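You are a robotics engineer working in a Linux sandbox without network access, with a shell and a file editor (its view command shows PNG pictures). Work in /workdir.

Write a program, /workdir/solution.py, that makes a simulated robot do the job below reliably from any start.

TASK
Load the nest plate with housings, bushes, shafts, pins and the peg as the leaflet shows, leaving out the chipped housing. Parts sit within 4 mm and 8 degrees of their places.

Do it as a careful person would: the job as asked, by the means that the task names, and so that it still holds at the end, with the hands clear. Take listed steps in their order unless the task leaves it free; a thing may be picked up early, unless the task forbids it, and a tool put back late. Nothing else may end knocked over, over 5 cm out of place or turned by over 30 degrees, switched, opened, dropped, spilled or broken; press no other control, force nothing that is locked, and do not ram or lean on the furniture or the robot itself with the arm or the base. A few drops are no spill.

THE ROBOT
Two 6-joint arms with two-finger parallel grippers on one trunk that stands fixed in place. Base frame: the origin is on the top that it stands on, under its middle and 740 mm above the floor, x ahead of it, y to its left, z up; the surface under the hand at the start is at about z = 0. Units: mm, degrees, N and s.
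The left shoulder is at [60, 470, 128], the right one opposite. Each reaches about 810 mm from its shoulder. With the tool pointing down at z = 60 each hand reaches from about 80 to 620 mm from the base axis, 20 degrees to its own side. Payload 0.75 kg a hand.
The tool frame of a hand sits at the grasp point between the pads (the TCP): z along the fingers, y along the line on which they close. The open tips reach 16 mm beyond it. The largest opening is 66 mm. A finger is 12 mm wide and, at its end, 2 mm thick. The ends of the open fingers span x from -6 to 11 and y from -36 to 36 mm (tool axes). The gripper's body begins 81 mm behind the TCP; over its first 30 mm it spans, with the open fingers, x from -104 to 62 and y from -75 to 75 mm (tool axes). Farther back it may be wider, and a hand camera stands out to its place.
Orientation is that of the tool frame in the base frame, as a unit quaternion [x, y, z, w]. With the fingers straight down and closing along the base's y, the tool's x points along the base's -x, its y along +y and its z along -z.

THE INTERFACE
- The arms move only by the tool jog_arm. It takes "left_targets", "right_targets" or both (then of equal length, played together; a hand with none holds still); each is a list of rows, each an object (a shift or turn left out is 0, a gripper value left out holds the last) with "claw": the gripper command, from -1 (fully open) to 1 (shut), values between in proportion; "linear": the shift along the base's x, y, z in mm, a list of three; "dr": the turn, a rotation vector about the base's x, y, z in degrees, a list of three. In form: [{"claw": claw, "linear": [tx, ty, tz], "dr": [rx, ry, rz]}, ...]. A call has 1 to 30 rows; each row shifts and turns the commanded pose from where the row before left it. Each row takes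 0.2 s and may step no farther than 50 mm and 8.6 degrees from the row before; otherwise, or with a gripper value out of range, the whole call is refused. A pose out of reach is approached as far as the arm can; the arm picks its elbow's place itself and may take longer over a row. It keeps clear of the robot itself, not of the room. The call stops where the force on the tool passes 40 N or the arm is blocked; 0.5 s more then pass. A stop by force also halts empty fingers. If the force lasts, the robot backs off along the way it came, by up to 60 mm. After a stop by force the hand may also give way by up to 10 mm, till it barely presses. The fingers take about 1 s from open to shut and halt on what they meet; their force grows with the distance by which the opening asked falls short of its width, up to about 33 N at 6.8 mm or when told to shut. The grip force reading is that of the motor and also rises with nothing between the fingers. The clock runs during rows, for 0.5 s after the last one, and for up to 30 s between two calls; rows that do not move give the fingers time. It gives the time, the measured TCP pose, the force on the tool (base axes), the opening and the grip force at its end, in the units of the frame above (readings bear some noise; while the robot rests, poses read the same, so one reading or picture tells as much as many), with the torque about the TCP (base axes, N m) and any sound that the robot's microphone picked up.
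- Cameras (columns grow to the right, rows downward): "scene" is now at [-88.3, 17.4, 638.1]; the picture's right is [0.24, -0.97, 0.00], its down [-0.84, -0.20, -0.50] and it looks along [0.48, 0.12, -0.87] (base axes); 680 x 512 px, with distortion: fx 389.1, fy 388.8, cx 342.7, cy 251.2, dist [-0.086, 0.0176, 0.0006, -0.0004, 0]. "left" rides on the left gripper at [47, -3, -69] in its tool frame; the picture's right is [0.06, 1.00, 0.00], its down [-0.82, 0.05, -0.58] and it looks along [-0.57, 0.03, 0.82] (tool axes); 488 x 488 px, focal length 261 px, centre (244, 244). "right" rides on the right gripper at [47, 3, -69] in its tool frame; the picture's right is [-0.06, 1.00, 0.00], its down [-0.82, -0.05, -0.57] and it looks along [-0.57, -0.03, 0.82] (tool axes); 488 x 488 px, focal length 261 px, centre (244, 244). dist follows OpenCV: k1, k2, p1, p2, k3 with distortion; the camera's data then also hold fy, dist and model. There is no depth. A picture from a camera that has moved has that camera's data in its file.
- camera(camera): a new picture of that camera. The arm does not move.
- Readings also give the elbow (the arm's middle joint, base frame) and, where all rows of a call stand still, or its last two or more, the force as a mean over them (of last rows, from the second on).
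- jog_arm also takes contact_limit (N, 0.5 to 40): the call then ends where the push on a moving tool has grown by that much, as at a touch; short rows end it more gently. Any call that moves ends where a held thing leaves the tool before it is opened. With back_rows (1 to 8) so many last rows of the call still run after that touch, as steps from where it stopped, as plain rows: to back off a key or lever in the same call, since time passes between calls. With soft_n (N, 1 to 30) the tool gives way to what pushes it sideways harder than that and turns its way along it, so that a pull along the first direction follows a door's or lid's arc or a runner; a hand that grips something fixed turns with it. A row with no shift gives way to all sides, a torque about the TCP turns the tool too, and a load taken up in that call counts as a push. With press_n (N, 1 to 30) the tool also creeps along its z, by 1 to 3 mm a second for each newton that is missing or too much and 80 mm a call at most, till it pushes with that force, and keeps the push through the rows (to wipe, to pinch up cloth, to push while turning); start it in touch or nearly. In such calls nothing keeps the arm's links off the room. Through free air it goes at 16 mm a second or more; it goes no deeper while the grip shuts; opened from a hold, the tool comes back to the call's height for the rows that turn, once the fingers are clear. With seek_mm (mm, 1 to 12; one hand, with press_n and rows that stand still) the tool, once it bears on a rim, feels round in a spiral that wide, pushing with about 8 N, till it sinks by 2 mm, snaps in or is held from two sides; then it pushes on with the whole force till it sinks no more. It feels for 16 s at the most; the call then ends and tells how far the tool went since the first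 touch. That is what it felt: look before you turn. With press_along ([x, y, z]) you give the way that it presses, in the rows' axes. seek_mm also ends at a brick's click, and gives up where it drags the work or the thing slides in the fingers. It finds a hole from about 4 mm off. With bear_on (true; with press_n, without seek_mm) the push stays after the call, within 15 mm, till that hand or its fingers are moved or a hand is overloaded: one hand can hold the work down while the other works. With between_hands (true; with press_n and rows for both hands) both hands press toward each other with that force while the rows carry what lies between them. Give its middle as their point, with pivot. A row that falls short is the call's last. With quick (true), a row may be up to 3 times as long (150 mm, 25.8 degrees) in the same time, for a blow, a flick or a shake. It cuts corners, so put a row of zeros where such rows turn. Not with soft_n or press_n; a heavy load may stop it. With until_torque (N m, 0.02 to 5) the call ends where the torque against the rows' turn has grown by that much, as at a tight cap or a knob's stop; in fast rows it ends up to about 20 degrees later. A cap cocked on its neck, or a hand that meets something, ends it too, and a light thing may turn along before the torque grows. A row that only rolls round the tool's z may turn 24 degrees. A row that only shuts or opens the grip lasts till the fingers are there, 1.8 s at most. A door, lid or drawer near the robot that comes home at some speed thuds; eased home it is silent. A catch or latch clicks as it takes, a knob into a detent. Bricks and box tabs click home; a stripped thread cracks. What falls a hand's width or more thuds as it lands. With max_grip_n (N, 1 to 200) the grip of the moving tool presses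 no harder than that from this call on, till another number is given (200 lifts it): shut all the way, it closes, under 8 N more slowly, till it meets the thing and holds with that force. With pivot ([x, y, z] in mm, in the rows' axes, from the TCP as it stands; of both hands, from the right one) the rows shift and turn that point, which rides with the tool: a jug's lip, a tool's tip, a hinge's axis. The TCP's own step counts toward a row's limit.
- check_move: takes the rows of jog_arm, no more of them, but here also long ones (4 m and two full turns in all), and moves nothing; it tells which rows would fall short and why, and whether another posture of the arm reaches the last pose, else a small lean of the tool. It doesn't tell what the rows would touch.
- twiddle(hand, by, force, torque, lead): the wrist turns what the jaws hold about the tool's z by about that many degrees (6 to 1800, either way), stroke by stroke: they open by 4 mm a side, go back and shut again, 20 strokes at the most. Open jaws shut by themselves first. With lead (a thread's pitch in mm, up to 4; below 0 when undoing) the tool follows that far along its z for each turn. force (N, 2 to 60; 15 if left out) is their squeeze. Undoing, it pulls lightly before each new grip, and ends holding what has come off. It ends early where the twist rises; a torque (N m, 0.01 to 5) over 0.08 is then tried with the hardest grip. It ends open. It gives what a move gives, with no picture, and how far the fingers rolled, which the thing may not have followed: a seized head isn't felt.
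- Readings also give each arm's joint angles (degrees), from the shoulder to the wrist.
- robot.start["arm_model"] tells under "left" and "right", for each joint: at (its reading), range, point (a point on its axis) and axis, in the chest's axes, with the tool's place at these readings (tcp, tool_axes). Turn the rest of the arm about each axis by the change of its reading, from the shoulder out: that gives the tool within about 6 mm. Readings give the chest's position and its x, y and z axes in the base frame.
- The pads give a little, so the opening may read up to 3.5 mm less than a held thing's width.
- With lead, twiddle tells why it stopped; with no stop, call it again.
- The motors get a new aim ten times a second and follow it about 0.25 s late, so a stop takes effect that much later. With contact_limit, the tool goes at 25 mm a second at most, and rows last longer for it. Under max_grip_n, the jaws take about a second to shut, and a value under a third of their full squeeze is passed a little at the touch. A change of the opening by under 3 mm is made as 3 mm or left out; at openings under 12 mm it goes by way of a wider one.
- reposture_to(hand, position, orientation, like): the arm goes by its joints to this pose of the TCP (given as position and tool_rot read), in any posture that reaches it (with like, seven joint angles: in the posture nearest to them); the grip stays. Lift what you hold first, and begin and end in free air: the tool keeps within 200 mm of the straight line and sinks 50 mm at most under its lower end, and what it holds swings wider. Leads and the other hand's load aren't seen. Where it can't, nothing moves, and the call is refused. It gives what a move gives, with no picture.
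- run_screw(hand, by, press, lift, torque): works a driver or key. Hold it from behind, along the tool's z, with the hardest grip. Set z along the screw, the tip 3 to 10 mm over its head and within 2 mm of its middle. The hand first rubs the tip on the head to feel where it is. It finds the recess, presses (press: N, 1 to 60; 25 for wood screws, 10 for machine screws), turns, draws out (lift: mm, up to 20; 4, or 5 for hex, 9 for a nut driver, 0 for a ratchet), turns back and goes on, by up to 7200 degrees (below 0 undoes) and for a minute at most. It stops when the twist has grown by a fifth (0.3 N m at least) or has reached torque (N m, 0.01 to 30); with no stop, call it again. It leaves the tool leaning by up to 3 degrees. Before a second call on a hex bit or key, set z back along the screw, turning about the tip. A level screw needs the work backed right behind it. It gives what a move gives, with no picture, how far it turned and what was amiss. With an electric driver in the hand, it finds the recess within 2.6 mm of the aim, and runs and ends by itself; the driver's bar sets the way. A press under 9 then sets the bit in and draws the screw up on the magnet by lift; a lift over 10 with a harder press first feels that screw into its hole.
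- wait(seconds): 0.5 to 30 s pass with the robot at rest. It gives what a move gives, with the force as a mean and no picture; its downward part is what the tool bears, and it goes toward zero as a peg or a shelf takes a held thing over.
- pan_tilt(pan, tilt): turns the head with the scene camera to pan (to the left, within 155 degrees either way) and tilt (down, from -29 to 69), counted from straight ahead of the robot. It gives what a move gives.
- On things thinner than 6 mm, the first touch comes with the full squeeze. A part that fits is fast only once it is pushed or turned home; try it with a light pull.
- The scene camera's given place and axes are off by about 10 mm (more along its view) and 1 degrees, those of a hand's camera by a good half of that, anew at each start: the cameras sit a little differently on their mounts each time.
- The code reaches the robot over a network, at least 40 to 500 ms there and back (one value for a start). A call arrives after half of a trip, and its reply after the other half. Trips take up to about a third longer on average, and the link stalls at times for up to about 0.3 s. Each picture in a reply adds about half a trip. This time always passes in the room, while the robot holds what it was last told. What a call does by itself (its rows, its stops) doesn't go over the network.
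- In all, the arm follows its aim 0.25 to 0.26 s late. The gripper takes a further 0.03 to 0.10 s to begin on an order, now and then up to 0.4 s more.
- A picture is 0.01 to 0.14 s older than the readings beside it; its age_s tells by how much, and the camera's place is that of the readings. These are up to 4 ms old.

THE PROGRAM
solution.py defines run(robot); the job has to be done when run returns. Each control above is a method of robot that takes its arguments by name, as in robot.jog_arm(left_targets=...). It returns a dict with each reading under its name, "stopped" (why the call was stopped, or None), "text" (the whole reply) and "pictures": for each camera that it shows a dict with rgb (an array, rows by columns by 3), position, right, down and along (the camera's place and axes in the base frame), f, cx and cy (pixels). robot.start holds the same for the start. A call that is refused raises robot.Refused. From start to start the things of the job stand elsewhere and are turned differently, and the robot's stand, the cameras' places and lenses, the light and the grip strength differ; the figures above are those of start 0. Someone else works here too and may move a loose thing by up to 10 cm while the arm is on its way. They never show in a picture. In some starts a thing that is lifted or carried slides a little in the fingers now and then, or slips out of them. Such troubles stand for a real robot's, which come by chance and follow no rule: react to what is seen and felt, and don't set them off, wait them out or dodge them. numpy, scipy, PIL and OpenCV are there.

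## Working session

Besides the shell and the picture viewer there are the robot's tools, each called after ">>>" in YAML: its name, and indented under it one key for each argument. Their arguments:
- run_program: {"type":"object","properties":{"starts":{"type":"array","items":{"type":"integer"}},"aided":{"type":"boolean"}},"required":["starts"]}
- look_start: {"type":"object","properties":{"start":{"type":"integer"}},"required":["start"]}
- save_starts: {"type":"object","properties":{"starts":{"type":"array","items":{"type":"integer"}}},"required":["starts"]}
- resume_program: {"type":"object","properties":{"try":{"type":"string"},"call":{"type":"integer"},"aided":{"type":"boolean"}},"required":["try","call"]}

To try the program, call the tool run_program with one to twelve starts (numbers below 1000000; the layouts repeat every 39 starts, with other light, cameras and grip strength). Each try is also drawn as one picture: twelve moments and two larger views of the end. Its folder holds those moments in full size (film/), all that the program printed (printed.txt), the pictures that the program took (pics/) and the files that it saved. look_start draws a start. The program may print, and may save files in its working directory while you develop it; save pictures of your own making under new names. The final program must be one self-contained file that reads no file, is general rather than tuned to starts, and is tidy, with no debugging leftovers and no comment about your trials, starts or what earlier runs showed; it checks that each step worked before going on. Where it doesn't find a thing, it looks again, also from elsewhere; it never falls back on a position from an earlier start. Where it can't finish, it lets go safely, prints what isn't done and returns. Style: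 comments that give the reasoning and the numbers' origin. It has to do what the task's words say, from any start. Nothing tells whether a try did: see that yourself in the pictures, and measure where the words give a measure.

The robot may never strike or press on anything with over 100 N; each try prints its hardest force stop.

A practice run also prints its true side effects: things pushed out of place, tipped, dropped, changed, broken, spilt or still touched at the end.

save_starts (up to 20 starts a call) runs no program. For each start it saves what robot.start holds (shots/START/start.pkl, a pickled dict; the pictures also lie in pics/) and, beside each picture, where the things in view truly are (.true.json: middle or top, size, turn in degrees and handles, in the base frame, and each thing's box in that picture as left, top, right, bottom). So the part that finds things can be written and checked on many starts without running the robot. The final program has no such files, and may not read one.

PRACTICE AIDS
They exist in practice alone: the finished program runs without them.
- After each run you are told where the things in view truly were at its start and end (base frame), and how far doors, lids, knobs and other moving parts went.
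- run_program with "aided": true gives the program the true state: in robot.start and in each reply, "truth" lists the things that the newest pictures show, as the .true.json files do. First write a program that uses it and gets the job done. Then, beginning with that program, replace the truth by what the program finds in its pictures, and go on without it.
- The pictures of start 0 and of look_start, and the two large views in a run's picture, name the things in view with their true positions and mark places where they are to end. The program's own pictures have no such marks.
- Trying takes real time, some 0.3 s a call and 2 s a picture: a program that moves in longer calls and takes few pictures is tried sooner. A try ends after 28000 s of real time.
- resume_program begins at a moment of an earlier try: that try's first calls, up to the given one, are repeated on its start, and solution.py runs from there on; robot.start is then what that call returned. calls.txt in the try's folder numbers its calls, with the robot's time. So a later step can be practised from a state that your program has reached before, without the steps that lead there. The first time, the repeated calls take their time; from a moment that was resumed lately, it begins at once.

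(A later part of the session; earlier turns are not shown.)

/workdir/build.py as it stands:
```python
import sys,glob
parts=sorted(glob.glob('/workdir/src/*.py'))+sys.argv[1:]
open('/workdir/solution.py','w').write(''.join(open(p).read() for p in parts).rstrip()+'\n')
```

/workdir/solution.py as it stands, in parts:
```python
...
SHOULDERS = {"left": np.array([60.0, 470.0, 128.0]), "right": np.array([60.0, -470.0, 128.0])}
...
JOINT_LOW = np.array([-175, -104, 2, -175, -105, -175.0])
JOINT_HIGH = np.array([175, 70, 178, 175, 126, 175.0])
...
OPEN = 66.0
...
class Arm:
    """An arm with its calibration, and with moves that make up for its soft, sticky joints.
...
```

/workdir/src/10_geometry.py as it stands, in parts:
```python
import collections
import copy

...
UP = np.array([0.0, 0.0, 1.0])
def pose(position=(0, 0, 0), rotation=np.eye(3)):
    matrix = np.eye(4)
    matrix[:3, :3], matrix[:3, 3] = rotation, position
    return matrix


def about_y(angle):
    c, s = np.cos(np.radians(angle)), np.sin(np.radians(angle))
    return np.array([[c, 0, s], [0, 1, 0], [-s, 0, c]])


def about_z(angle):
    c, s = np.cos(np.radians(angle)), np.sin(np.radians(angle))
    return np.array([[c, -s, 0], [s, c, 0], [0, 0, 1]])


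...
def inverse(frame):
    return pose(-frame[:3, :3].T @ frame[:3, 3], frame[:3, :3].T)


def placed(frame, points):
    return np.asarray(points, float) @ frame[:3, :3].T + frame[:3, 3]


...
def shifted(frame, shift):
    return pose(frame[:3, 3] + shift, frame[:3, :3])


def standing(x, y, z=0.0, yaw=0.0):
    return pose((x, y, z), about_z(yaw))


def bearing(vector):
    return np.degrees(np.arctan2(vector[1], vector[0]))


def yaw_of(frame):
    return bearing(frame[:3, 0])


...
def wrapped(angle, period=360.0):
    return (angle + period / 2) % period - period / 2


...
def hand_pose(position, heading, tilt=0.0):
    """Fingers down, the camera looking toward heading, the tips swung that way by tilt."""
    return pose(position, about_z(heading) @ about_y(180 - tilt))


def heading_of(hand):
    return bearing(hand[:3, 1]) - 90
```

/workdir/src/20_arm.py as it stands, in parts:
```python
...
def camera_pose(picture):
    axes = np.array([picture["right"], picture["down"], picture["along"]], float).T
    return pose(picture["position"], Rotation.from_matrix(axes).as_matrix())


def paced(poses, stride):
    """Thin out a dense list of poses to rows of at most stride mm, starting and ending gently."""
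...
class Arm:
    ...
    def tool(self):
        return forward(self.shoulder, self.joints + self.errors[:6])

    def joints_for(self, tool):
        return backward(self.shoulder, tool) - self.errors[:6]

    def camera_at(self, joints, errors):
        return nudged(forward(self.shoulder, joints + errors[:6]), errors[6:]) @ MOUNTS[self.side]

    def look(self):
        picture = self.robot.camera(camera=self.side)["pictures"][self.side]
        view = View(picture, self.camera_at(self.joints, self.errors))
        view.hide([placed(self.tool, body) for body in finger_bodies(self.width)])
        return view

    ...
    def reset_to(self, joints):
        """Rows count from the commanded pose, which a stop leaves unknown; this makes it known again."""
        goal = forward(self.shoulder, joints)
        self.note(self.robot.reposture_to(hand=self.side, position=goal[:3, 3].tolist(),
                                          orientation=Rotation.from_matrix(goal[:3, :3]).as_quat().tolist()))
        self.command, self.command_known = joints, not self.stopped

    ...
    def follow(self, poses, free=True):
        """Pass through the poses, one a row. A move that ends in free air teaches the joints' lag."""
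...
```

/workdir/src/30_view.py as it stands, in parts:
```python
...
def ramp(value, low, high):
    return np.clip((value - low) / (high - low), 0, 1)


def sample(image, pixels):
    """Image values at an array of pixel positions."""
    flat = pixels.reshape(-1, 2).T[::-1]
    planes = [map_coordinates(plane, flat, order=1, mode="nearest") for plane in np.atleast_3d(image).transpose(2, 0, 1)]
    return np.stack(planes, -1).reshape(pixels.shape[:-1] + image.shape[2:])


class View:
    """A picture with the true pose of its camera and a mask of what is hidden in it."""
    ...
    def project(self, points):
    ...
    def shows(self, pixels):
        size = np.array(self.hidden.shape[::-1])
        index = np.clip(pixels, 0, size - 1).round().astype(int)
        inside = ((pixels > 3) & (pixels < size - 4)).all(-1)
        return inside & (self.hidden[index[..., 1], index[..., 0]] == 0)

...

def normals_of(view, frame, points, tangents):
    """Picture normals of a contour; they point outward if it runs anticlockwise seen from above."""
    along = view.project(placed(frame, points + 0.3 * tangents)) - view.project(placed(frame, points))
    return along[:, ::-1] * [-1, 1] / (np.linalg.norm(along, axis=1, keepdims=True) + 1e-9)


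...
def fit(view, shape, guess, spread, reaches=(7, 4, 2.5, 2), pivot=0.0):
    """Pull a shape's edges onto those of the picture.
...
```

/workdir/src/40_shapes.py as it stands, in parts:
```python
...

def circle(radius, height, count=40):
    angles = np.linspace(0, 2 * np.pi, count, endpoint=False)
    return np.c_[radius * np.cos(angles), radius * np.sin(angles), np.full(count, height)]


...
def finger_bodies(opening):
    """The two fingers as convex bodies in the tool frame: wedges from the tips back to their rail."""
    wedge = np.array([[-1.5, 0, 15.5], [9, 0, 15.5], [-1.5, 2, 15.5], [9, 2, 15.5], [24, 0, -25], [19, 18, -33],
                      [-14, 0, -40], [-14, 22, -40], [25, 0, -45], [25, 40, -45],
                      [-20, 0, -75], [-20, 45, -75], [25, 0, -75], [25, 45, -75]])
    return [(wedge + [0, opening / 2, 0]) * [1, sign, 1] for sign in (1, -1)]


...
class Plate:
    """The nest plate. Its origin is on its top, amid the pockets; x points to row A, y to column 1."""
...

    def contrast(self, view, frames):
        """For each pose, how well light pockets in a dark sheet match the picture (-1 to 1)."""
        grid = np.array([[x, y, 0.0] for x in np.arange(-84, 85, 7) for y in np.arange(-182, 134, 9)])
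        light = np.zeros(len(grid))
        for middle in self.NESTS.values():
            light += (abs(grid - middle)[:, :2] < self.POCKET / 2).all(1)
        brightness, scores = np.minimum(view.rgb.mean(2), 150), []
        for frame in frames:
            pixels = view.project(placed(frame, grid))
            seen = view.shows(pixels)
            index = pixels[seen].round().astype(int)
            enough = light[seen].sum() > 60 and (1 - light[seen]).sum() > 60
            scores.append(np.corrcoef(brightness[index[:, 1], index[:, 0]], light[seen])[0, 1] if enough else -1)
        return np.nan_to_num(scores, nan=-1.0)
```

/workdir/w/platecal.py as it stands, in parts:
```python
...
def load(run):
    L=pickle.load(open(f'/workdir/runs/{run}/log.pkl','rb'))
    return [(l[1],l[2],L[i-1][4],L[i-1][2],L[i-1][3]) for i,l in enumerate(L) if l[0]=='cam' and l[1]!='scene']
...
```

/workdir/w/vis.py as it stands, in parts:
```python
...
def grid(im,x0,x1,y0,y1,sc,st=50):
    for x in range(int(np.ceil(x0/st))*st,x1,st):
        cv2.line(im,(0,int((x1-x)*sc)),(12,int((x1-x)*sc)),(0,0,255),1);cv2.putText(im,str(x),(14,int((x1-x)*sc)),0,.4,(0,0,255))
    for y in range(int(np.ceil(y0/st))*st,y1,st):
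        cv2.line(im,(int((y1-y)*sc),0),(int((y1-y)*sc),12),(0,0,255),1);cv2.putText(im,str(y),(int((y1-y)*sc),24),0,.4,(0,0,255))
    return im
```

View /workdir/w/a.jpg

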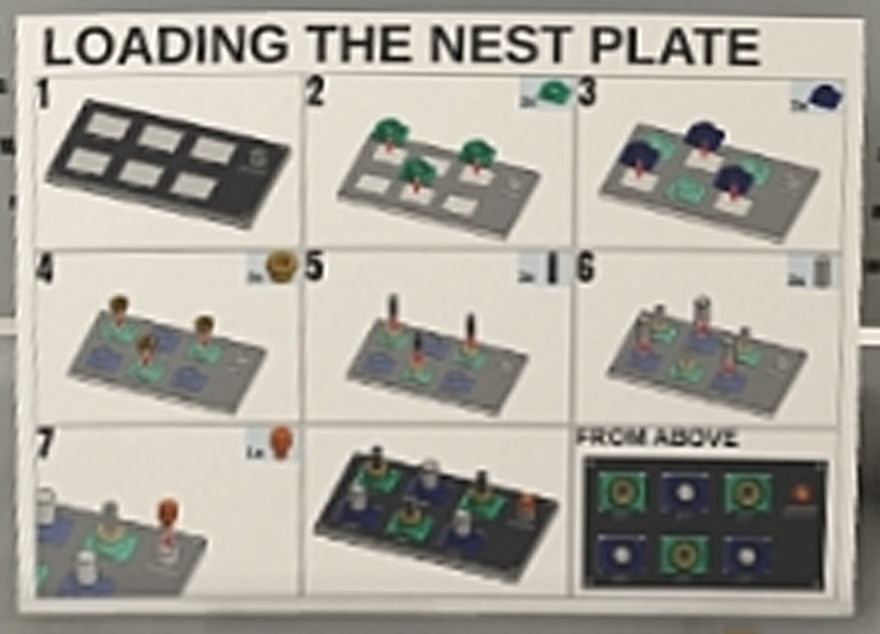

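```bash
cd /workdir && python3 - <<'E'
s=open('/workdir/src/40_shapes.py').read()
a=s.index("    def contrast(self")
s=s[:a].rstrip()+'''

    @classmethod
    def pattern(cls):
        """Points of the top and whether they are light: the pockets' floors are, the rest is dark."""
        points = grid(np.arange(-84, 85, 12), np.arange(-182, 134, 13), [0])
        light = [(abs(points - middle)[:, :2] < cls.POCKET / 2).all(1) for middle in cls.NESTS.values()]
        return points + cls.TOP * UP, np.any(light, axis=0)


# The leaflet is an A3 sheet that leans back until its top is 265 mm high; x runs up the sheet.
LEAFLET, LEAFLET_LEAN = np.array([297.0, 420.0]), pose(rotation=about_y(-63.2))


def leaflet_pattern():
    """Points on and around the sheet and whether they are light: all of it but its 3 x 3 figures."""
    points = grid(np.arange(-21, 320, 14), np.arange(-231, 232, 14), [0])
    up, across = points[:, 0], points[:, 1]
    sheet = (up > 0) & (up < LEAFLET[0]) & (abs(across) < LEAFLET[1] / 2)
    figure = (abs(wrapped(across, 135)) < 45) & (abs(wrapped(up - 48, 87)) < 24)
    return placed(LEAFLET_LEAN, points), sheet & ~figure


'''
s=s.replace("def circle(",'''def grid(xs, ys, zs):
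    return np.stack(np.meshgrid(xs, ys, zs, indexing="ij"), -1).reshape(-1, 3).astype(float)


def circle(''',1)
open('/workdir/src/40_shapes.py','w').write(s)
s=open('/workdir/src/30_view.py').read()
s=s.replace('''def normals_of(''','''def best_match(view, pattern, guess, ranges):
    """The pose on the bench, within ranges (x, y, yaw) of a guess, where a light and dark pattern fits best.

    Returns it with its correlation. A coarse search is followed by one four times as fine.
    """
    points, light = pattern
    brightness, best = cv2.GaussianBlur(np.minimum(view.rgb.mean(2), 220), (0, 0), 1.5), (guess, -1.0)
    for ranges, steps in ((ranges, (16, 16, 8)), ((16, 16, 8), (4, 4, 2))):
        xs, ys, yaws = (np.arange(-reach, reach + 1, step) for reach, step in zip(ranges, steps))
        middles = grid(xs, ys, [0]) + best[0][:3, 3] * [1, 1, 0]
        for yaw in yaws + yaw_of(best[0]):
            pixels = view.project(middles[:, None] + points @ about_z(yaw).T)
            seen = view.shows(pixels)
            columns, rows = (pixels * seen[..., None]).round().astype(int).transpose(2, 0, 1)
            count = seen.sum(1, keepdims=True) + 1e-9
            a, b = ((value - (value * seen).sum(1, keepdims=True) / count) * seen
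                    for value in (brightness[rows, columns], light))
            scores = (a * b).sum(1) / np.sqrt((a * a).sum(1) * (b * b).sum(1) + 1e-9) * ramp(seen.mean(1), 0.2, 0.6)
            if scores.max() > best[1]:
                best = standing(*middles[scores.argmax()], yaw), scores.max()
    return best


def normals_of(''')
open('/workdir/src/30_view.py','w').write(s)
E
cat > src/50_room.py <<'E'
# ---------------------------------------------------------------- keeping clear

# Solid from its top down, over a rectangle of these half sides that is widened by the radius.
Obstacle = collections.namedtuple("Obstacle", "frame half radius top")

# The head's pole with its foot, and each arm's base plate and turret.
ROBOT = [Obstacle(pose(), (0, 0), 30, 700), Obstacle(pose(), (0, 0), 54, 90)] + [
    Obstacle(standing(*shoulder[:2]), (0, 0), radius, top)
    for shoulder in SHOULDERS.values() for radius, top in ((122, 25), (80, 220))]
# Behind the fingers: their rail, the hand camera, the camera block opposite, and the wrist.
GRIPPER = np.vstack([grid([-30, -10, 10, 30], np.linspace(-75, 75, 8), [-81, -111]),
                     grid([43, 62], [-15, 0, 15], [-75, -97]),
                     grid([-108, -90, -74, -58], [-25, 0, 25], [-98, -125, -150]),
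                     grid([-45, 0, 45], [-45, 0, 45], [-140, -175, -210, -245])])
# Nothing on the bench or the loaded plate is higher than 78 mm; the rest is for the arm's sag.
OVER_ALL = 92.0


def gripper_points(opening):
    """Points all over the gripper, in the tool frame."""
    corners = np.array(finger_bodies(opening))
    edges = np.linspace(corners[:, [0, 1, 2, 3]], corners[:, [6, 4, 7, 5]], 6).reshape(-1, 3)
    return np.vstack([edges, corners.reshape(-1, 3), GRIPPER])


def clearance(points, obstacles):
    """The least distance of any of the points from any of the obstacles."""
    frames, halves, radii, tops = map(np.array, zip(*obstacles))
    local = (points - frames[:, None, :3, 3]) @ frames[:, :3, :3]
    aside = np.linalg.norm(np.maximum(abs(local[..., :2]) - halves[:, None], 0), axis=2) - radii[:, None]
    return np.hypot(np.maximum(aside, 0), np.maximum(local[..., 2] - tops[:, None], 0)).min()


def strain(arm, tool):
    """How awkward a pose is: 0 when easy, infinite near the joints' ends or with the arm almost straight."""
    joints = arm.joints_for(tool)
    if (joints < JOINT_LOW + [5, 5, 33, 5, 120, 12]).any() or (joints > JOINT_HIGH - [5, 5, 15, 5, 5, 12]).any():
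        return np.inf
    return (max(0, 65 - joints[2]) / 15) ** 2 + (joints[5] / 100) ** 2 + (joints[3] / 40) ** 2


def polar(arm, tool):
    """A tool pose as radius, bearing and height about the shoulder, heading from that bearing, and tilt."""
    offset, heading = tool[:3, 3] - arm.shoulder, heading_of(tool)
    tilt = bearing([-tool[2, 2], tool[:3, 2] @ about_z(heading)[:, 0]])
    return np.array([np.hypot(*offset[:2]), bearing(offset), tool[2, 3], wrapped(heading - bearing(offset)), tilt])


def from_polar(arm, radius, angle, height, heading, tilt):
    return hand_pose(np.r_[(arm.shoulder + radius * about_z(angle)[:, 0])[:2], height], angle + heading, tilt)


def route(arm, goal, points, obstacles):
    """Poses from here to the goal, in an arc round the shoulder; drawn in or raised where that is clearer."""
    start, end = polar(arm, arm.tool), polar(arm, goal)
    wanted = min(25, *(clearance(placed(tool, points), obstacles) - 2 for tool in (arm.tool, goal)))
    best = -np.inf, None
    for rise, radius in itertools.product((0, 60, 200), (np.inf, 420, 300)):
        corners = np.array([start, start, end, end])
        corners[1:3, 0] = np.minimum(corners[1:3, 0], radius)
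        corners[1:3, 2] += rise
        poses = [from_polar(arm, *stop) for a, b in zip(corners, corners[1:]) if (a != b).any()
                 for stop in np.linspace(a, b, 25)[1:]] + [goal]
        room = min(clearance(placed(tool, points), obstacles) - 100 * (arm.joints_for(tool)[2] < 25) for tool in poses)
        if room > best[0]:
            best = room, poses
        if room >= wanted:
            break
    return [arm.tool] + best[1]


def wall_behind(view, leaflet):
    """The pegboard, as an obstacle. It begins at the first long, straight edge behind the leaflet's stand."""
    # The stand's base plate is 193 mm deep, and the sheet hides the bench up to 330 mm to either side.
    depths, across = np.arange(170, 460, 4), np.r_[-560:-329:10, 330:561:10]
    best = 0.0, leaflet @ standing(193, 0)
    for yaw in range(-12, 13):
        frame = leaflet @ standing(0, 0, 0, yaw)
        pixels = view.project(placed(frame, grid(depths, across, [0]))).reshape(len(depths), -1, 2)
        steps = abs(np.diff(sample(view.rgb, pixels).mean(2), axis=0)) * view.shows(pixels[1:])
        line = np.percentile(steps, 40, axis=1)
        if line.max() > max(best[0], 4):
            best = line.max(), frame @ standing(depths[np.argmax(line > line.max() / 2)], 0)
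    return Obstacle(best[1] @ standing(500, 0), (500, 2000), 0, 2000)


E
sed -i 's/^import copy$/import copy\nimport itertools/' src/10_geometry.py
cat > w/s4.py <<'E'
exec(open('/workdir/w/dev.py').read())
import time
ims=[];labs=[]
P=[(f'r{s}',pickle.load(open(f'runs/007_start{s}/scene.pkl','rb'))[0][0]) for s in(1,2,3,4)]+[(s,pickle.load(open(f'shots/{s}/start.pkl','rb'))['pictures']['scene']) for s in range(39)]
for s,p in P:
    v=View(p,camera_pose(p));t=time.time()
    F,c=best_match(v,Plate.pattern(),standing(320,0),(176,448,32))
    f=fit(v,Plate(),shifted(F,Plate.TOP*UP),[10,10,8,1,1,3],(4,2.5,2,2))
    L,cl=best_match(v,leaflet_pattern(),standing(F[0,3]+220,F[1,3]),(144,304,24))
    W=wall_behind(v,L)
    print(s,F[:2,3],round(yaw_of(F)),round(c,2),'fit',f.frame[:3,3].round(),round(f.support,2),'leaf',L[:2,3],round(yaw_of(L)),round(cl,2),'wall',(W.frame@standing(-500,0))[:2,3].round(),round(yaw_of(W.frame)),round(time.time()-t,1))
E
python3 w/s4.py
```

```text
r1 [316.  -4.] 0 0.96 fit [326.  -4.   1.] 1.0 leaf [544.  72.] -2 0.55 wall [782.  76.] 1 1.2
r2 [276. 220.] 0 0.96 fit [273. 219.  21.] 0.99 leaf [448. 232.] -2 0.54 wall [750. 232.] 0 1.1
r3 [328.  80.] 0 0.93 fit [325.  79.  24.] 1.0 leaf [572.  28.] 6 0.54 wall [818.  28.] 0 1.1
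r4 [288.  40.] 2 0.95 fit [291.  42.  14.] 1.0 leaf [524.  -8.] -2 0.57 wall [774.   1.] 2 1.1
0 [312. 180.] 0 0.93 fit [311. 181.  20.] 1.0 leaf [552. 108.] 2 0.31 wall [745. 115.] 2 1.1
1 [316.  -4.] 0 0.94 fit [325.  -4.   1.] 1.0 leaf [ 640. -148.] -30 0.24 wall [ 807. -244.] -30 1.1
2 [280. 220.] 0 0.92 fit [278. 216.  23.] 0.99 leaf [456. 220.] 2 0.47 wall [762. 220.] 0 1.1
3 [328.  80.] 0 0.92 fit [325.  79.  23.] 1.0 leaf [576.  16.] 8 0.26 wall [767.  43.] 8 1.0
4 [288.  40.] 2 0.94 fit [291.  42.  13.] 1.0 leaf [ 644. -160.] -10 0.36 wall [ 818. -172.] -4 1.0
5 [308. -24.] 0 0.94 fit [317. -24.   5.] 1.0 leaf [512. -44.] 4 0.3 wall [705. -31.] 4 1.0
6 [320.  88.] 0 0.95 fit [322.  89.  14.] 1.0 leaf [ 684. -144.] 12 0.3 wall [ 873. -104.] 12 1.1
7 [280.  24.] 0 0.94 fit [276.  25.  22.] 1.0 leaf [392. -64.] 2 0.22 wall [754. -70.] -1 1.1
8 [256. 196.] 0 0.96 fit [265. 201.   4.] 1.0 leaf [620. 116.] -12 0.27 wall [809.  76.] -12 1.1
9 [276. 128.] 0 0.94 fit [275. 128.  15.] 1.0 leaf [508. 268.] 0 0.36 wall [701. 268.] 0 1.1
10 [316. 164.] 0 0.94 fit [331. 168.  -3.] 1.0 leaf [496. 120.] 8 0.32 wall [762. 125.] 1 1.1
11 [ 324. -144.] 0 0.93 fit [ 322. -142.   20.] 1.0 leaf [ 556. -120.] -4 0.54 wall [ 802. -111.] 2 1.0
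12 [336.  64.] 2 0.93 fit [333.  62.  22.] 1.0 leaf [552.  -4.] 4 0.4 wall [849.  22.] 5 1.0
13 [332. 124.] 0 0.95 fit [340. 127.   6.] 1.0 leaf [564.  68.] -2 0.33 wall [757.  61.] -2 1.1
14 [348.  92.] 2 0.93 fit [343.  89.  25.] 1.0 leaf [592. -92.] 2 0.18 wall [951.  -2.] 14 1.0
15 [332. 184.] 0 0.93 fit [331. 183.  19.] 1.0 leaf [552.  64.] -10 0.29 wall [773.  49.] -4 1.1
16 [320. -40.] 0 0.92 fit [314. -41.  26.] 1.0 leaf [ 696. -220.] -10 0.43 wall [ 886. -254.] -10 1.2
17 [332.  72.] 0 0.94 fit [346.  76.  -3.] 1.0 leaf [708. -84.] -24 0.25 wall [1035. -209.] -21 1.2
18 [264.  84.] 0 0.94 fit [262.  82.  21.] 1.0 leaf [628. -48.] -26 0.24 wall [ 801. -133.] -26 1.5
19 [316. 164.] 2 0.94 fit [333. 171.  -8.] 0.99 leaf [536. 232.] -4 0.37 wall [746. 228.] -1 1.2
20 [320.  80.] 0 0.94 fit [332.  80.   0.] 1.0 leaf [556. 140.] 2 0.28 wall [790. 148.] 2 1.2
21 [308.  84.] 0 0.93 fit [316.  86.   7.] 0.98 leaf [520.  80.] 16 0.26 wall [706. 133.] 16 1.1
22 [268.  40.] 0 0.93 fit [268.  38.  19.] 1.0 leaf [ 488. -156.] -6 0.29 wall [ 777. -136.] 4 1.1
23 [316. 188.] 0 0.94 fit [325. 192.   0.] 1.0 leaf [640.  72.] -14 0.29 wall [971. -42.] -19 1.1
24 [320.  92.] 0 0.94 fit [317.  91.  24.] 1.0 leaf [ 680. -144.] -22 0.23 wall [ 859. -216.] -22 1.1
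25 [332. -36.] 0 0.94 fit [336. -37.   8.] 0.98 leaf [ 684. -268.] 4 0.27 wall [ 877. -255.] 4 1.1
26 [276.  56.] 0 0.94 fit [278.  58.  12.] 1.0 leaf [528. -24.] 8 0.39 wall [750. -20.] 1 1.2
27 [308. -28.] 0 0.93 fit [314. -30.   9.] 1.0 leaf [ 572. -228.] 16 0.26 wall [ 758. -175.] 16 1.2
28 [320. -16.] 0 0.96 fit [323. -16.  12.] 1.0 leaf [552. -52.] 12 0.33 wall [741. -12.] 12 1.1
29 [336.  80.] 0 0.93 fit [346.  83.   4.] 1.0 leaf [568.  20.] 6 0.37 wall [750.  14.] -2 1.2
30 [276.  80.] 0 0.96 fit [277.  80.  13.] 0.99 leaf [ 508. -104.] -6 0.23 wall [ 700. -124.] -6 1.2
31 [344.   0.] 0 0.91 fit [339.  -2.  24.] 1.0 leaf [ 612. -192.] 6 0.42 wall [ 842. -184.] 2 1.1
32 [252. 124.] 0 0.96 fit [263. 129.  -6.] 0.99 leaf [356. -52.] 0 0.24 wall [ 763. -102.] -7 1.1
33 [344. 164.] 0 0.94 fit [355. 168.   3.] 1.0 leaf [568. 172.] 8 0.3 wall [818. 168.] -1 1.1
34 [336. -36.] 0 0.89 fit [321. -35.  40.] 1.0 leaf [612. -72.] -4 0.49 wall [834. -76.] -1 1.1
35 [296.  40.] 0 0.94 fit [299.  39.  13.] 1.0 leaf [524. -80.] 0 0.33 wall [774. -89.] -2 1.1
36 [308. 140.] 0 0.94 fit [321. 144.  -2.] 1.0 leaf [548. 176.] -2 0.33 wall [741. 169.] -2 1.1
37 [320. 132.] 0 0.94 fit [325. 132.  11.] 0.98 leaf [684. -24.] 2 0.31 wall [877. -17.] 2 1.2
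38 [272.  24.] 0 0.94 fit [269.  24.  21.] 1.0 leaf [528.   0.] -6 0.29 wall [746.   0.] 0 1.2
```

```bash
cd /workdir && python3 - <<'E'
s=open('/workdir/src/40_shapes.py').read()
a=s.index("def leaflet_pattern")
s=s[:a]+'''def leaflet_pattern():
    """Points and whether they are light: the gutters between the 3 x 3 figures are, these and the surround not."""
    points = grid(np.arange(-21, 320, 11), np.arange(-231, 232, 11), [0])
    up, across = points[:, 0], points[:, 1]
    beyond = np.maximum(abs(up - LEAFLET[0] / 2) - LEAFLET[0] / 2, abs(across) - LEAFLET[1] / 2)
    from_figure = np.maximum(abs(wrapped(across, 135)) / 55, abs(wrapped(up - 46, 87)) / 34)
    light = (beyond < -3) & (up < 270) & (from_figure > 1)
    sure = light | (beyond > 5) | ((up < 270) & (from_figure < 0.5))
    return placed(LEAFLET_LEAN, points[sure]), light[sure]


'''
open('/workdir/src/40_shapes.py','w').write(s)
s=open('/workdir/src/50_room.py').read()
a=s.index("def wall_behind")
s=s[:a]+'''def wall_behind(view, leaflet):
    """The pegboard, as an obstacle. Its raised lower edge is the longest, strongest line behind the leaflet."""
    # The stand's base plate is 193 mm deep, and the sheet hides the bench up to 330 mm to either side.
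    depths, across = np.arange(190, 460, 4), np.r_[-560:-329:10, 330:561:10]
    best = 4.0, leaflet @ standing(193, 0)
    for yaw in range(-12, 13):
        frame = leaflet @ standing(0, 0, 0, yaw)
        pixels = view.project(placed(frame, grid(depths, across, [0]))).reshape(len(depths), -1, 2)
        steps = abs(np.diff(sample(view.rgb, pixels).mean(2), axis=0)) * view.shows(pixels[1:])
        line = np.percentile(steps, 40, axis=1)
        if line.max() > best[0]:
            # Seen from the head, that edge lies up to 35 mm behind the board's face.
            best = line.max(), frame @ standing(depths[line.argmax()] - 35, 0)
    return Obstacle(best[1] @ standing(500, 0), (500, 2000), 0, 2000)


'''
open('/workdir/src/50_room.py','w').write(s)
E
cat > src/60_calibration.py <<'E'
# ---------------------------------------------------------------- calibration

# How far the joints' readings (degrees) and a hand camera's mount (mm, degrees) may be off.
ARM_SPREAD = np.array([2.5, 2.5, 2.5, 2.5, 2.5, 2.5, 6, 6, 6, 0.6, 0.6, 0.6])
# Viewpoints round the plate: swing from the line to the shoulder, distance from the plate, height.
VIEWPOINTS = [(0, 100, 240), (65, 70, 150), (0, 230, 140), (-65, 70, 150), (0, 10, 190)]

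# The plate's pose in a hand camera's frame, and the points of the plate that were in the picture.
Sighting = collections.namedtuple("Sighting", "arm joints plate points")


def facing(arm, spot, swing, distance, height, obstacles):
    """A pose from which the hand camera sees a spot, moved toward the shoulder until it is free and in reach."""
    inward = np.r_[(arm.shoulder - spot)[:2], 0] / np.linalg.norm((arm.shoulder - spot)[:2])
    for retreat in range(0, 500, 20):
        away = distance * about_z(swing) @ inward + retreat * inward
        # The camera is 47 mm behind and 68 mm above the TCP; 26 degrees from the fingers' way it sees past them.
        tilt = np.clip(bearing([height + 68, np.linalg.norm(away) + 47]) - 26, -20, 30)
        tool = hand_pose(np.r_[(spot + away)[:2], height], bearing(-away), tilt)
        if strain(arm, tool) < 4 and clearance(placed(tool, gripper_points(OPEN)), obstacles) > 35:
            return tool
    return None


def sight_plate(arm, plate):
    """Measure the plate with a hand camera whose pose may still be several centimetres and degrees off."""
    view = arm.look()
    guess, _ = best_match(view, Plate.pattern(), plate, (64, 64, 8))
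    found = fit(view, Plate(), shifted(guess, Plate.TOP * UP), [15, 15, 15, 4, 4, 4], (14, 10, 7, 4, 2.5, 2))
    if found.support < 0.75 or found.count < 90:
        return None
    points = Plate().edges(view, found.frame)[0]
    points = points[view.shows(view.project(placed(found.frame, points)))]
    return Sighting(arm, arm.joints, inverse(view.frame) @ found.frame, points[::len(points) // 16])


def calibrate(arms, sightings, plate):
    """Set the arms' errors so that all sightings agree on one level plate, and return that plate's pose."""
    def unpack(x):
        return standing(x[0], x[1], Plate.TOP, x[2]), dict(zip(arms, x[3:].reshape(-1, 12)))

    def misses(x):
        frame, errors = unpack(x)
        rows = [(x - start)[:3] / [20, 20, 3], (x[3:].reshape(-1, 12) / ARM_SPREAD).ravel()]
        for arm, joints, seen, points in sightings:
            rays = placed(inverse(arm.camera_at(joints, errors[arm])) @ frame, points), placed(seen, points)
            # A ray is good to about 1/400 rad, the rounding of the joints' readings included.
            rows.append(400 * np.subtract(*(ray / np.linalg.norm(ray, axis=1, keepdims=True) for ray in rays)).ravel())
        return np.concatenate(rows)

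    start = np.r_[plate[:2, 3], yaw_of(plate), np.ravel([arm.errors for arm in arms])]
    frame, errors = unpack(least_squares(misses, start, loss="soft_l1", f_scale=3).x)
    for arm in arms:
        arm.errors = errors[arm]
    return frame


E
cat > w/ex3.py <<'E'
import pickle
def run(robot):
    LOG=[]
    arms=[Arm(robot,s) for s in SHOULDERS]
    def park(a): sg=np.sign(a.shoulder[1]); return hand_pose([270,520*sg,320],15*sg)
    for a in arms: a.reset_to(a.joints_for(park(a)))
    pics=[]
    for pan in(0,40,-40):
        robot.pan_tilt(pan=pan,tilt=58)
        r=robot.camera(camera='scene'); pics.append((r['pictures']['scene'],r.get('truth')))
    p=pics[0][0];v=View(p,camera_pose(p))
    F,c=best_match(v,Plate.pattern(),standing(320,0),(176,448,32))
    f=fit(v,Plate(),shifted(F,Plate.TOP*UP),[10,10,10,.5,.5,3],(4,2.5,2,2))
    e=v.eye+(f.frame[:3,3]-v.eye)*0
    v.frame=shifted(v.frame,(15-f.frame[2,3])*UP)
    plate=standing(*f.frame[:2,3],15,yaw_of(f.frame))
    L,cl=best_match(v,leaflet_pattern(),standing(F[0,3]+220,F[1,3]),(144,304,24))
    W=wall_behind(v,L)
    obs=ROBOT+[W,Obstacle(L@LEAFLET_LEAN@standing(148,0),(152,215),0,3),Obstacle(pose(),(2000,2000),0,70)]
    print('plate',plate[:2,3],c,'leaf',L[:2,3],yaw_of(L),cl)
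    S=[];H=[]
    cam=robot.camera;last={}
    def camera(camera):
        r=cam(camera=camera);last['r']=r;return r
    robot.camera=camera
    def go(a,g):
        a.follow(paced(route(a,g,gripper_points(OPEN),obs),35))
    def keep(a,tag): H.append((a.side,tag,a.joints.copy(),a.width,last['r']['pictures'][a.side],last['r'].get('truth')))
    for a in arms:
        for vp in VIEWPOINTS:
            g=facing(a,plate[:3,3],*vp,obs)
            if g is None: print('no pose');continue
            go(a,g); s=sight_plate(a,plate); keep(a,'plate')
            if s is None: print('no sighting',a.side,vp);continue
            S.append(s);plate=calibrate(arms,S,plate)
        print(a.side,a.errors.round(2),plate[:2,3].round(1))
        sg=np.sign(a.shoulder[1])
        for x,y in((130,200),(380,60),(520,330),(470,560),(250,600)):
            g=facing(a,np.array([x,y*sg,0.]),0,60,220,obs)
            if g is None: continue
            go(a,g);a.look();keep(a,'sweep')
        go(a,park(a))
    pickle.dump(dict(scene=pics,hand=H,errors={a.side:a.errors for a in arms},plate=plate,leaf=L,wall=tuple(W),S=[(s.arm.side,)+s[1:] for s in S]),open('data.pkl','wb'))
E
python3 build.py w/ex3.py; python3 w/s4.py | head -4
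```

```text
r1 [316.  -4.] 0 0.96 fit [326.  -4.   1.] 1.0 leaf [544.  76.] -2 0.79 wall [747.  80.] 1 0.8
r2 [276. 220.] 0 0.96 fit [273. 219.  21.] 0.99 leaf [456. 232.] 0 0.74 wall [735. 232.] 0 0.7
r3 [328.  80.] 0 0.93 fit [325.  79.  24.] 1.0 leaf [580.  24.] 8 0.73 wall [799.  24.] 0 0.7
r4 [288.  40.] 2 0.95 fit [291.  42.  14.] 1.0 leaf [516.  -4.] -4 0.78 wall [739.   4.] 2 0.7
```

>>> run_program:
  starts: [1,2,11,19,28,34]
  aided: true

```text
start 1: the program ran to its end; ended at 85 s after 50 calls; force stops 0; side effects: none; picture: runs/008_start1/film.png
truly, at the start (base frame, mm): printed housing middle [215.0, 155.0, 10.0], turned 143.0 degrees; printed housing middle [115.0, 281.0, 12.0], turned 36.0 degrees; flanged bush middle [639.0, -284.0, 11.0], turned -65.0 degrees; steel shaft middle [259.0, -273.0, 38.0], turned -97.0 degrees; thick pin middle [608.0, -425.0, 29.0], turned -121.0 degrees; printed housing middle [235.0, 465.0, 10.0], turned 11.0 degrees; printed housing middle [326.0, 334.0, 12.0], turned -112.0 degrees; flanged bush middle [514.0, -98.0, 11.0], turned -152.0 degrees; steel shaft middle [252.0, -329.0, 38.0], turned -97.0 degrees; thick pin middle [660.0, -196.0, 29.0], turned 168.0 degrees; printed housing middle [297.0, 204.0, 10.0], turned -97.0 degrees; flanged bush middle [366.0, -502.0, 11.0], turned 9.0 degrees; steel shaft middle [245.0, -384.0, 38.0], turned -97.0 degrees; thick pin middle [531.0, -291.0, 29.0], turned -113.0 degrees; ready peg middle [452.0, -272.0, 17.0], turned 162.0 degrees; chipped housing middle [445.0, 195.0, 10.0], turned -100.0 degrees
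truly, at the end (base frame, mm): printed housing middle [215.0, 155.0, 10.0], turned 143.0 degrees; printed housing middle [115.0, 281.0, 12.0], turned 36.0 degrees; flanged bush middle [639.0, -284.0, 11.0], turned -65.0 degrees; steel shaft middle [259.0, -273.0, 38.0], turned -97.0 degrees; thick pin middle [608.0, -425.0, 29.0], turned -121.0 degrees; printed housing middle [235.0, 465.0, 10.0], turned 11.0 degrees; printed housing middle [326.0, 334.0, 12.0], turned -112.0 degrees; flanged bush middle [514.0, -98.0, 11.0], turned -152.0 degrees; steel shaft middle [252.0, -329.0, 38.0], turned -97.0 degrees; thick pin middle [660.0, -196.0, 29.0], turned 168.0 degrees; printed housing middle [297.0, 204.0, 10.0], turned -97.0 degrees; flanged bush middle [366.0, -502.0, 11.0], turned 9.0 degrees; steel shaft middle [245.0, -384.0, 38.0], turned -97.0 degrees; thick pin middle [531.0, -291.0, 29.0], turned -113.0 degrees; ready peg middle [452.0, -272.0, 17.0], turned 162.0 degrees; pin stand middle [277.0, -332.0, 10.0], turned -97.0 degrees
plate [326.20230759  -3.59386982] 0.9626358290634116 leaf [560.  76.] -2.0 0.7632814616509025
left [-0.06 -0.35  0.35  1.19  0.31 -1.24 -1.68 -2.08 -1.36 -0.09 -0.12 -0.07] [326.  -20.5]
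right [ 1.09 -0.07  0.45 -0.72 -3.   -1.41  9.32 -1.54 -9.99 -0.38 -0.32 -0.08] [327.3 -20.1]

start 2: the program ran to its end; ended at 76 s after 48 calls; force stops 0; side effects: none; picture: runs/008_start2/film.png
truly, at the start (base frame, mm): printed housing middle [381.0, 569.0, 10.0], turned 88.0 degrees; printed housing middle [208.0, 476.0, 12.0], turned -28.0 degrees; flanged bush middle [390.0, 183.0, 11.0], turned 82.0 degrees; steel shaft middle [268.0, -84.0, 38.0], turned -99.0 degrees; thick pin middle [319.0, 0.0, 29.0], turned -10.0 degrees; printed housing middle [297.0, 448.0, 12.0], turned 86.0 degrees; flanged bush middle [516.0, -69.0, 11.0], turned 110.0 degrees; steel shaft middle [259.0, -140.0, 38.0], turned -99.0 degrees; thick pin middle [107.0, -163.0, 29.0], turned 25.0 degrees; printed housing middle [491.0, 502.0, 10.0], turned 166.0 degrees; printed housing middle [450.0, 699.0, 12.0], turned 20.0 degrees; flanged bush middle [445.0, -17.0, 11.0], turned 109.0 degrees; steel shaft middle [250.0, -195.0, 38.0], turned -99.0 degrees; thick pin middle [379.0, -103.0, 29.0], turned -135.0 degrees; ready peg middle [182.0, -19.0, 17.0], turned -153.0 degrees; leaflet middle [541.0, 237.0, 133.0], turned -91.0 degrees
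truly, at the end (base frame, mm): printed housing middle [381.0, 569.0, 10.0], turned 88.0 degrees; printed housing middle [208.0, 476.0, 12.0], turned -28.0 degrees; flanged bush middle [390.0, 183.0, 11.0], turned 82.0 degrees; steel shaft middle [268.0, -84.0, 38.0], turned -99.0 degrees; thick pin middle [319.0, 0.0, 29.0], turned -10.0 degrees; printed housing middle [108.0, 621.0, 10.0], turned 25.0 degrees; printed housing middle [297.0, 448.0, 12.0], turned 86.0 degrees; flanged bush middle [516.0, -69.0, 11.0], turned 110.0 degrees; steel shaft middle [259.0, -140.0, 38.0], turned -99.0 degrees; thick pin middle [107.0, -163.0, 29.0], turned 25.0 degrees; printed housing middle [491.0, 502.0, 10.0], turned 166.0 degrees; printed housing middle [450.0, 699.0, 12.0], turned 20.0 degrees; flanged bush middle [445.0, -17.0, 11.0], turned 109.0 degrees; steel shaft middle [250.0, -195.0, 38.0], turned -99.0 degrees; thick pin middle [379.0, -103.0, 29.0], turned -135.0 degrees; ready peg middle [182.0, -19.0, 17.0], turned -153.0 degrees
plate [271.8964749  218.45007768] 0.9549922160228321 leaf [444. 232.] -2.0 0.7706517758679837
no pose
left [ 0.14 -0.2   0.35 -4.73 -1.77  0.9   0.89 -0.23 -2.28  0.02 -0.18  0.05] [274.  218.8]
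right [-0.38 -0.    0.22 -0.35  0.74 -2.94 -1.18  0.48 -2.99 -0.06 -0.22 -0.16] [276.1 223. ]

start 11: the program ran to its end; ended at 86 s after 48 calls; force stops 0; side effects: none; picture: runs/008_start11/film.png
truly, at the start (base frame, mm): printed housing middle [631.0, 194.0, 10.0], turned 28.0 degrees; printed housing middle [154.0, 233.0, 12.0], turned 109.0 degrees; flanged bush middle [236.0, -471.0, 11.0], turned 143.0 degrees; steel shaft middle [309.0, -403.0, 38.0], turned -88.0 degrees; thick pin middle [361.0, -333.0, 29.0], turned -74.0 degrees; printed housing middle [187.0, -65.0, 10.0], turned 70.0 degrees; printed housing middle [465.0, 181.0, 12.0], turned 40.0 degrees; flanged bush middle [465.0, -54.0, 11.0], turned 153.0 degrees; steel shaft middle [311.0, -459.0, 38.0], turned -88.0 degrees; thick pin middle [233.0, -349.0, 29.0], turned 15.0 degrees; printed housing middle [265.0, 128.0, 10.0], turned -88.0 degrees; printed housing middle [349.0, 89.0, 12.0], turned 85.0 degrees; flanged bush middle [593.0, -423.0, 11.0], turned -66.0 degrees; steel shaft middle [314.0, -515.0, 38.0], turned -88.0 degrees; thick pin middle [489.0, -523.0, 29.0], turned 23.0 degrees; ready peg middle [172.0, -599.0, 17.0], turned 107.0 degrees
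truly, at the end (base frame, mm): printed housing middle [631.0, 194.0, 10.0], turned 28.0 degrees; printed housing middle [154.0, 233.0, 12.0], turned 109.0 degrees; flanged bush middle [236.0, -471.0, 11.0], turned 143.0 degrees; steel shaft middle [309.0, -403.0, 38.0], turned -88.0 degrees; thick pin middle [361.0, -333.0, 29.0], turned -74.0 degrees; printed housing middle [187.0, -65.0, 10.0], turned 70.0 degrees; printed housing middle [465.0, 181.0, 12.0], turned 40.0 degrees; flanged bush middle [465.0, -54.0, 11.0], turned 153.0 degrees; steel shaft middle [311.0, -459.0, 38.0], turned -88.0 degrees; thick pin middle [233.0, -349.0, 29.0], turned 15.0 degrees; printed housing middle [265.0, 128.0, 10.0], turned -88.0 degrees; printed housing middle [349.0, 89.0, 12.0], turned 85.0 degrees; flanged bush middle [593.0, -423.0, 11.0], turned -66.0 degrees; steel shaft middle [314.0, -515.0, 38.0], turned -88.0 degrees; thick pin middle [489.0, -523.0, 29.0], turned 23.0 degrees; ready peg middle [172.0, -599.0, 17.0], turned 107.0 degrees
plate [ 324.15214092 -142.96390082] 0.940291912352861 leaf [ 556. -120.] -4.0 0.7736100828269125
left [-0.38  0.49  0.12  1.   -1.37 -3.67  2.16  6.72 -7.21 -0.23  0.25 -0.19] [ 327.6 -122. ]
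no pose
right [ 0.96  0.5  -0.19 -3.12  1.54  0.82  3.61  0.49 -1.35  0.08  0.34  0.05] [ 320.9 -125.7]

start 19: the program ran to its end; ended at 81 s after 48 calls; force stops 0; side effects: none; picture: runs/008_start19/film.png
truly, at the start (base frame, mm): printed housing middle [171.0, 231.0, 10.0], turned 5.0 degrees; printed housing middle [512.0, 502.0, 12.0], turned -53.0 degrees; flanged bush middle [495.0, 41.0, 11.0], turned -164.0 degrees; steel shaft middle [319.0, -162.0, 38.0], turned -63.0 degrees; thick pin middle [453.0, -71.0, 29.0], turned -69.0 degrees; printed housing middle [376.0, 500.0, 10.0], turned -40.0 degrees; printed housing middle [271.0, 408.0, 12.0], turned 107.0 degrees; flanged bush middle [494.0, 149.0, 11.0], turned 127.0 degrees; steel shaft middle [345.0, -212.0, 38.0], turned -63.0 degrees; thick pin middle [180.0, -141.0, 29.0], turned -43.0 degrees; printed housing middle [368.0, 669.0, 10.0], turned -9.0 degrees; printed housing middle [452.0, 271.0, 12.0], turned -79.0 degrees; flanged bush middle [174.0, -49.0, 11.0], turned 19.0 degrees; steel shaft middle [370.0, -262.0, 38.0], turned -63.0 degrees; thick pin middle [161.0, 96.0, 29.0], turned -162.0 degrees; ready peg middle [404.0, -55.0, 17.0], turned 170.0 degrees
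truly, at the end (base frame, mm): printed housing middle [171.0, 231.0, 10.0], turned 5.0 degrees; printed housing middle [512.0, 502.0, 12.0], turned -53.0 degrees; flanged bush middle [495.0, 41.0, 11.0], turned -164.0 degrees; steel shaft middle [319.0, -162.0, 38.0], turned -63.0 degrees; thick pin middle [453.0, -71.0, 29.0], turned -69.0 degrees; printed housing middle [271.0, 408.0, 12.0], turned 107.0 degrees; flanged bush middle [494.0, 149.0, 11.0], turned 127.0 degrees; steel shaft middle [345.0, -212.0, 38.0], turned -63.0 degrees; thick pin middle [180.0, -141.0, 29.0], turned -43.0 degrees; printed housing middle [368.0, 669.0, 10.0], turned -9.0 degrees; printed housing middle [452.0, 271.0, 12.0], turned -79.0 degrees; flanged bush middle [174.0, -49.0, 11.0], turned 19.0 degrees; steel shaft middle [370.0, -262.0, 38.0], turned -63.0 degrees; thick pin middle [161.0, 96.0, 29.0], turned -162.0 degrees; ready peg middle [404.0, -55.0, 17.0], turned 170.0 degrees
plate [330.79957017 169.3548024 ] 0.9354451736418015 leaf [560. 240.] -2.0 0.7788842641414341
no pose
left [ 0.23  0.31 -0.3  -2.06  0.14  1.08 -6.61 -5.98  2.39 -0.26  0.15  0.06] [324.2 172.3]
right [  0.36   0.1   -0.25  -0.39  -1.47   0.5   -6.87 -10.19   7.06  -0.
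   0.11   0.03] [327.9 176.5]

start 28: the program ran to its end; ended at 98 s after 50 calls; force stops 0; side effects: none; picture: runs/008_start28/film.png
truly, at the start (base frame, mm): printed housing middle [560.0, 317.0, 10.0], turned 101.0 degrees; printed housing middle [118.0, 257.0, 12.0], turned -173.0 degrees; flanged bush middle [459.0, -122.0, 11.0], turned -59.0 degrees; steel shaft middle [270.0, -319.0, 38.0], turned -90.0 degrees; thick pin middle [140.0, -171.0, 29.0], turned -34.0 degrees; printed housing middle [464.0, 71.0, 10.0], turned -77.0 degrees; printed housing middle [267.0, 407.0, 12.0], turned 176.0 degrees; flanged bush middle [399.0, -401.0, 11.0], turned -60.0 degrees; steel shaft middle [270.0, -375.0, 38.0], turned -90.0 degrees; thick pin middle [449.0, -175.0, 29.0], turned 6.0 degrees; printed housing middle [342.0, 310.0, 10.0], turned 91.0 degrees; printed housing middle [421.0, 438.0, 12.0], turned 117.0 degrees; flanged bush middle [200.0, -258.0, 11.0], turned -68.0 degrees; steel shaft middle [270.0, -431.0, 38.0], turned -90.0 degrees; thick pin middle [131.0, -317.0, 29.0], turned 52.0 degrees; ready peg middle [593.0, -307.0, 17.0], turned 111.0 degrees
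truly, at the end (base frame, mm): printed housing middle [118.0, 257.0, 12.0], turned -173.0 degrees; flanged bush middle [459.0, -122.0, 11.0], turned -59.0 degrees; steel shaft middle [270.0, -319.0, 38.0], turned -90.0 degrees; thick pin middle [140.0, -171.0, 29.0], turned -34.0 degrees; printed housing middle [464.0, 71.0, 10.0], turned -77.0 degrees; printed housing middle [267.0, 407.0, 12.0], turned 176.0 degrees; flanged bush middle [399.0, -401.0, 11.0], turned -60.0 degrees; steel shaft middle [270.0, -375.0, 38.0], turned -90.0 degrees; thick pin middle [449.0, -175.0, 29.0], turned 6.0 degrees; printed housing middle [342.0, 310.0, 10.0], turned 91.0 degrees; flanged bush middle [200.0, -258.0, 11.0], turned -68.0 degrees; steel shaft middle [270.0, -431.0, 38.0], turned -90.0 degrees; thick pin middle [131.0, -317.0, 29.0], turned 52.0 degrees; ready peg middle [593.0, -307.0, 17.0], turned 111.0 degrees; pin stand middle [295.0, -375.0, 10.0], turned -90.0 degrees; peg stand middle [485.0, -365.0, 7.0], turned -90.0 degrees
plate [323.3578164  -16.19537663] 0.9593032291880482 leaf [552. -44.] 8.0 0.7760193666615556
left [-0.56  0.02  0.52  1.57 -2.08 -7.13 -5.67 -1.1   4.42 -0.27 -0.38 -0.3 ] [328.8 -21.8]
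right [ 0.11 -0.08  0.11 -1.15  1.39  0.89 -0.87 -8.99  6.39  0.11 -0.02  0.05] [323.2 -25.5]

start 34: the program ran to its end; ended at 78 s after 50 calls; force stops 0; side effects: none; picture: runs/008_start34/film.png
truly, at the start (base frame, mm): printed housing middle [324.0, 513.0, 10.0], turned 106.0 degrees; printed housing middle [353.0, 172.0, 12.0], turned 84.0 degrees; flanged bush middle [422.0, -277.0, 11.0], turned 177.0 degrees; steel shaft middle [293.0, -281.0, 38.0], turned -91.0 degrees; thick pin middle [180.0, -173.0, 29.0], turned -12.0 degrees; printed housing middle [181.0, 151.0, 10.0], turned -24.0 degrees; printed housing middle [511.0, -90.0, 12.0], turned 9.0 degrees; flanged bush middle [527.0, -220.0, 11.0], turned 29.0 degrees; steel shaft middle [291.0, -337.0, 38.0], turned -91.0 degrees; thick pin middle [205.0, -433.0, 29.0], turned 118.0 degrees; printed housing middle [591.0, 372.0, 10.0], turned -84.0 degrees; printed housing middle [202.0, 266.0, 12.0], turned -155.0 degrees; flanged bush middle [92.0, -331.0, 11.0], turned 93.0 degrees; steel shaft middle [290.0, -393.0, 38.0], turned -91.0 degrees; thick pin middle [205.0, -325.0, 29.0], turned 151.0 degrees; ready peg middle [423.0, -461.0, 17.0], turned 133.0 degrees
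truly, at the end (base frame, mm): printed housing middle [324.0, 513.0, 10.0], turned 106.0 degrees; printed housing middle [353.0, 172.0, 12.0], turned 84.0 degrees; flanged bush middle [422.0, -277.0, 11.0], turned 177.0 degrees; steel shaft middle [293.0, -281.0, 38.0], turned -91.0 degrees; thick pin middle [180.0, -173.0, 29.0], turned -12.0 degrees; printed housing middle [181.0, 151.0, 10.0], turned -24.0 degrees; printed housing middle [511.0, -90.0, 12.0], turned 9.0 degrees; flanged bush middle [527.0, -220.0, 11.0], turned 29.0 degrees; steel shaft middle [291.0, -337.0, 38.0], turned -91.0 degrees; thick pin middle [205.0, -433.0, 29.0], turned 118.0 degrees; printed housing middle [202.0, 266.0, 12.0], turned -155.0 degrees; flanged bush middle [92.0, -331.0, 11.0], turned 93.0 degrees; steel shaft middle [290.0, -393.0, 38.0], turned -91.0 degrees; thick pin middle [205.0, -325.0, 29.0], turned 151.0 degrees; ready peg middle [423.0, -461.0, 17.0], turned 133.0 degrees; pin stand middle [316.0, -338.0, 10.0], turned -91.0 degrees
plate [319.52335525 -33.6003699 ] 0.8836975309049357 leaf [576. -64.] -2.0 0.7883100965561504
left [ 0.02 -0.26  0.36 -2.57  0.33  0.46  1.59 -1.6  -1.    0.34  0.35  0.03] [315.3 -28.1]
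right [-1.22 -0.28 -0.04  4.13 -0.65 -2.1  -5.86 -1.55  0.77  0.24 -0.18 -0.12] [327.6 -20.7]
```

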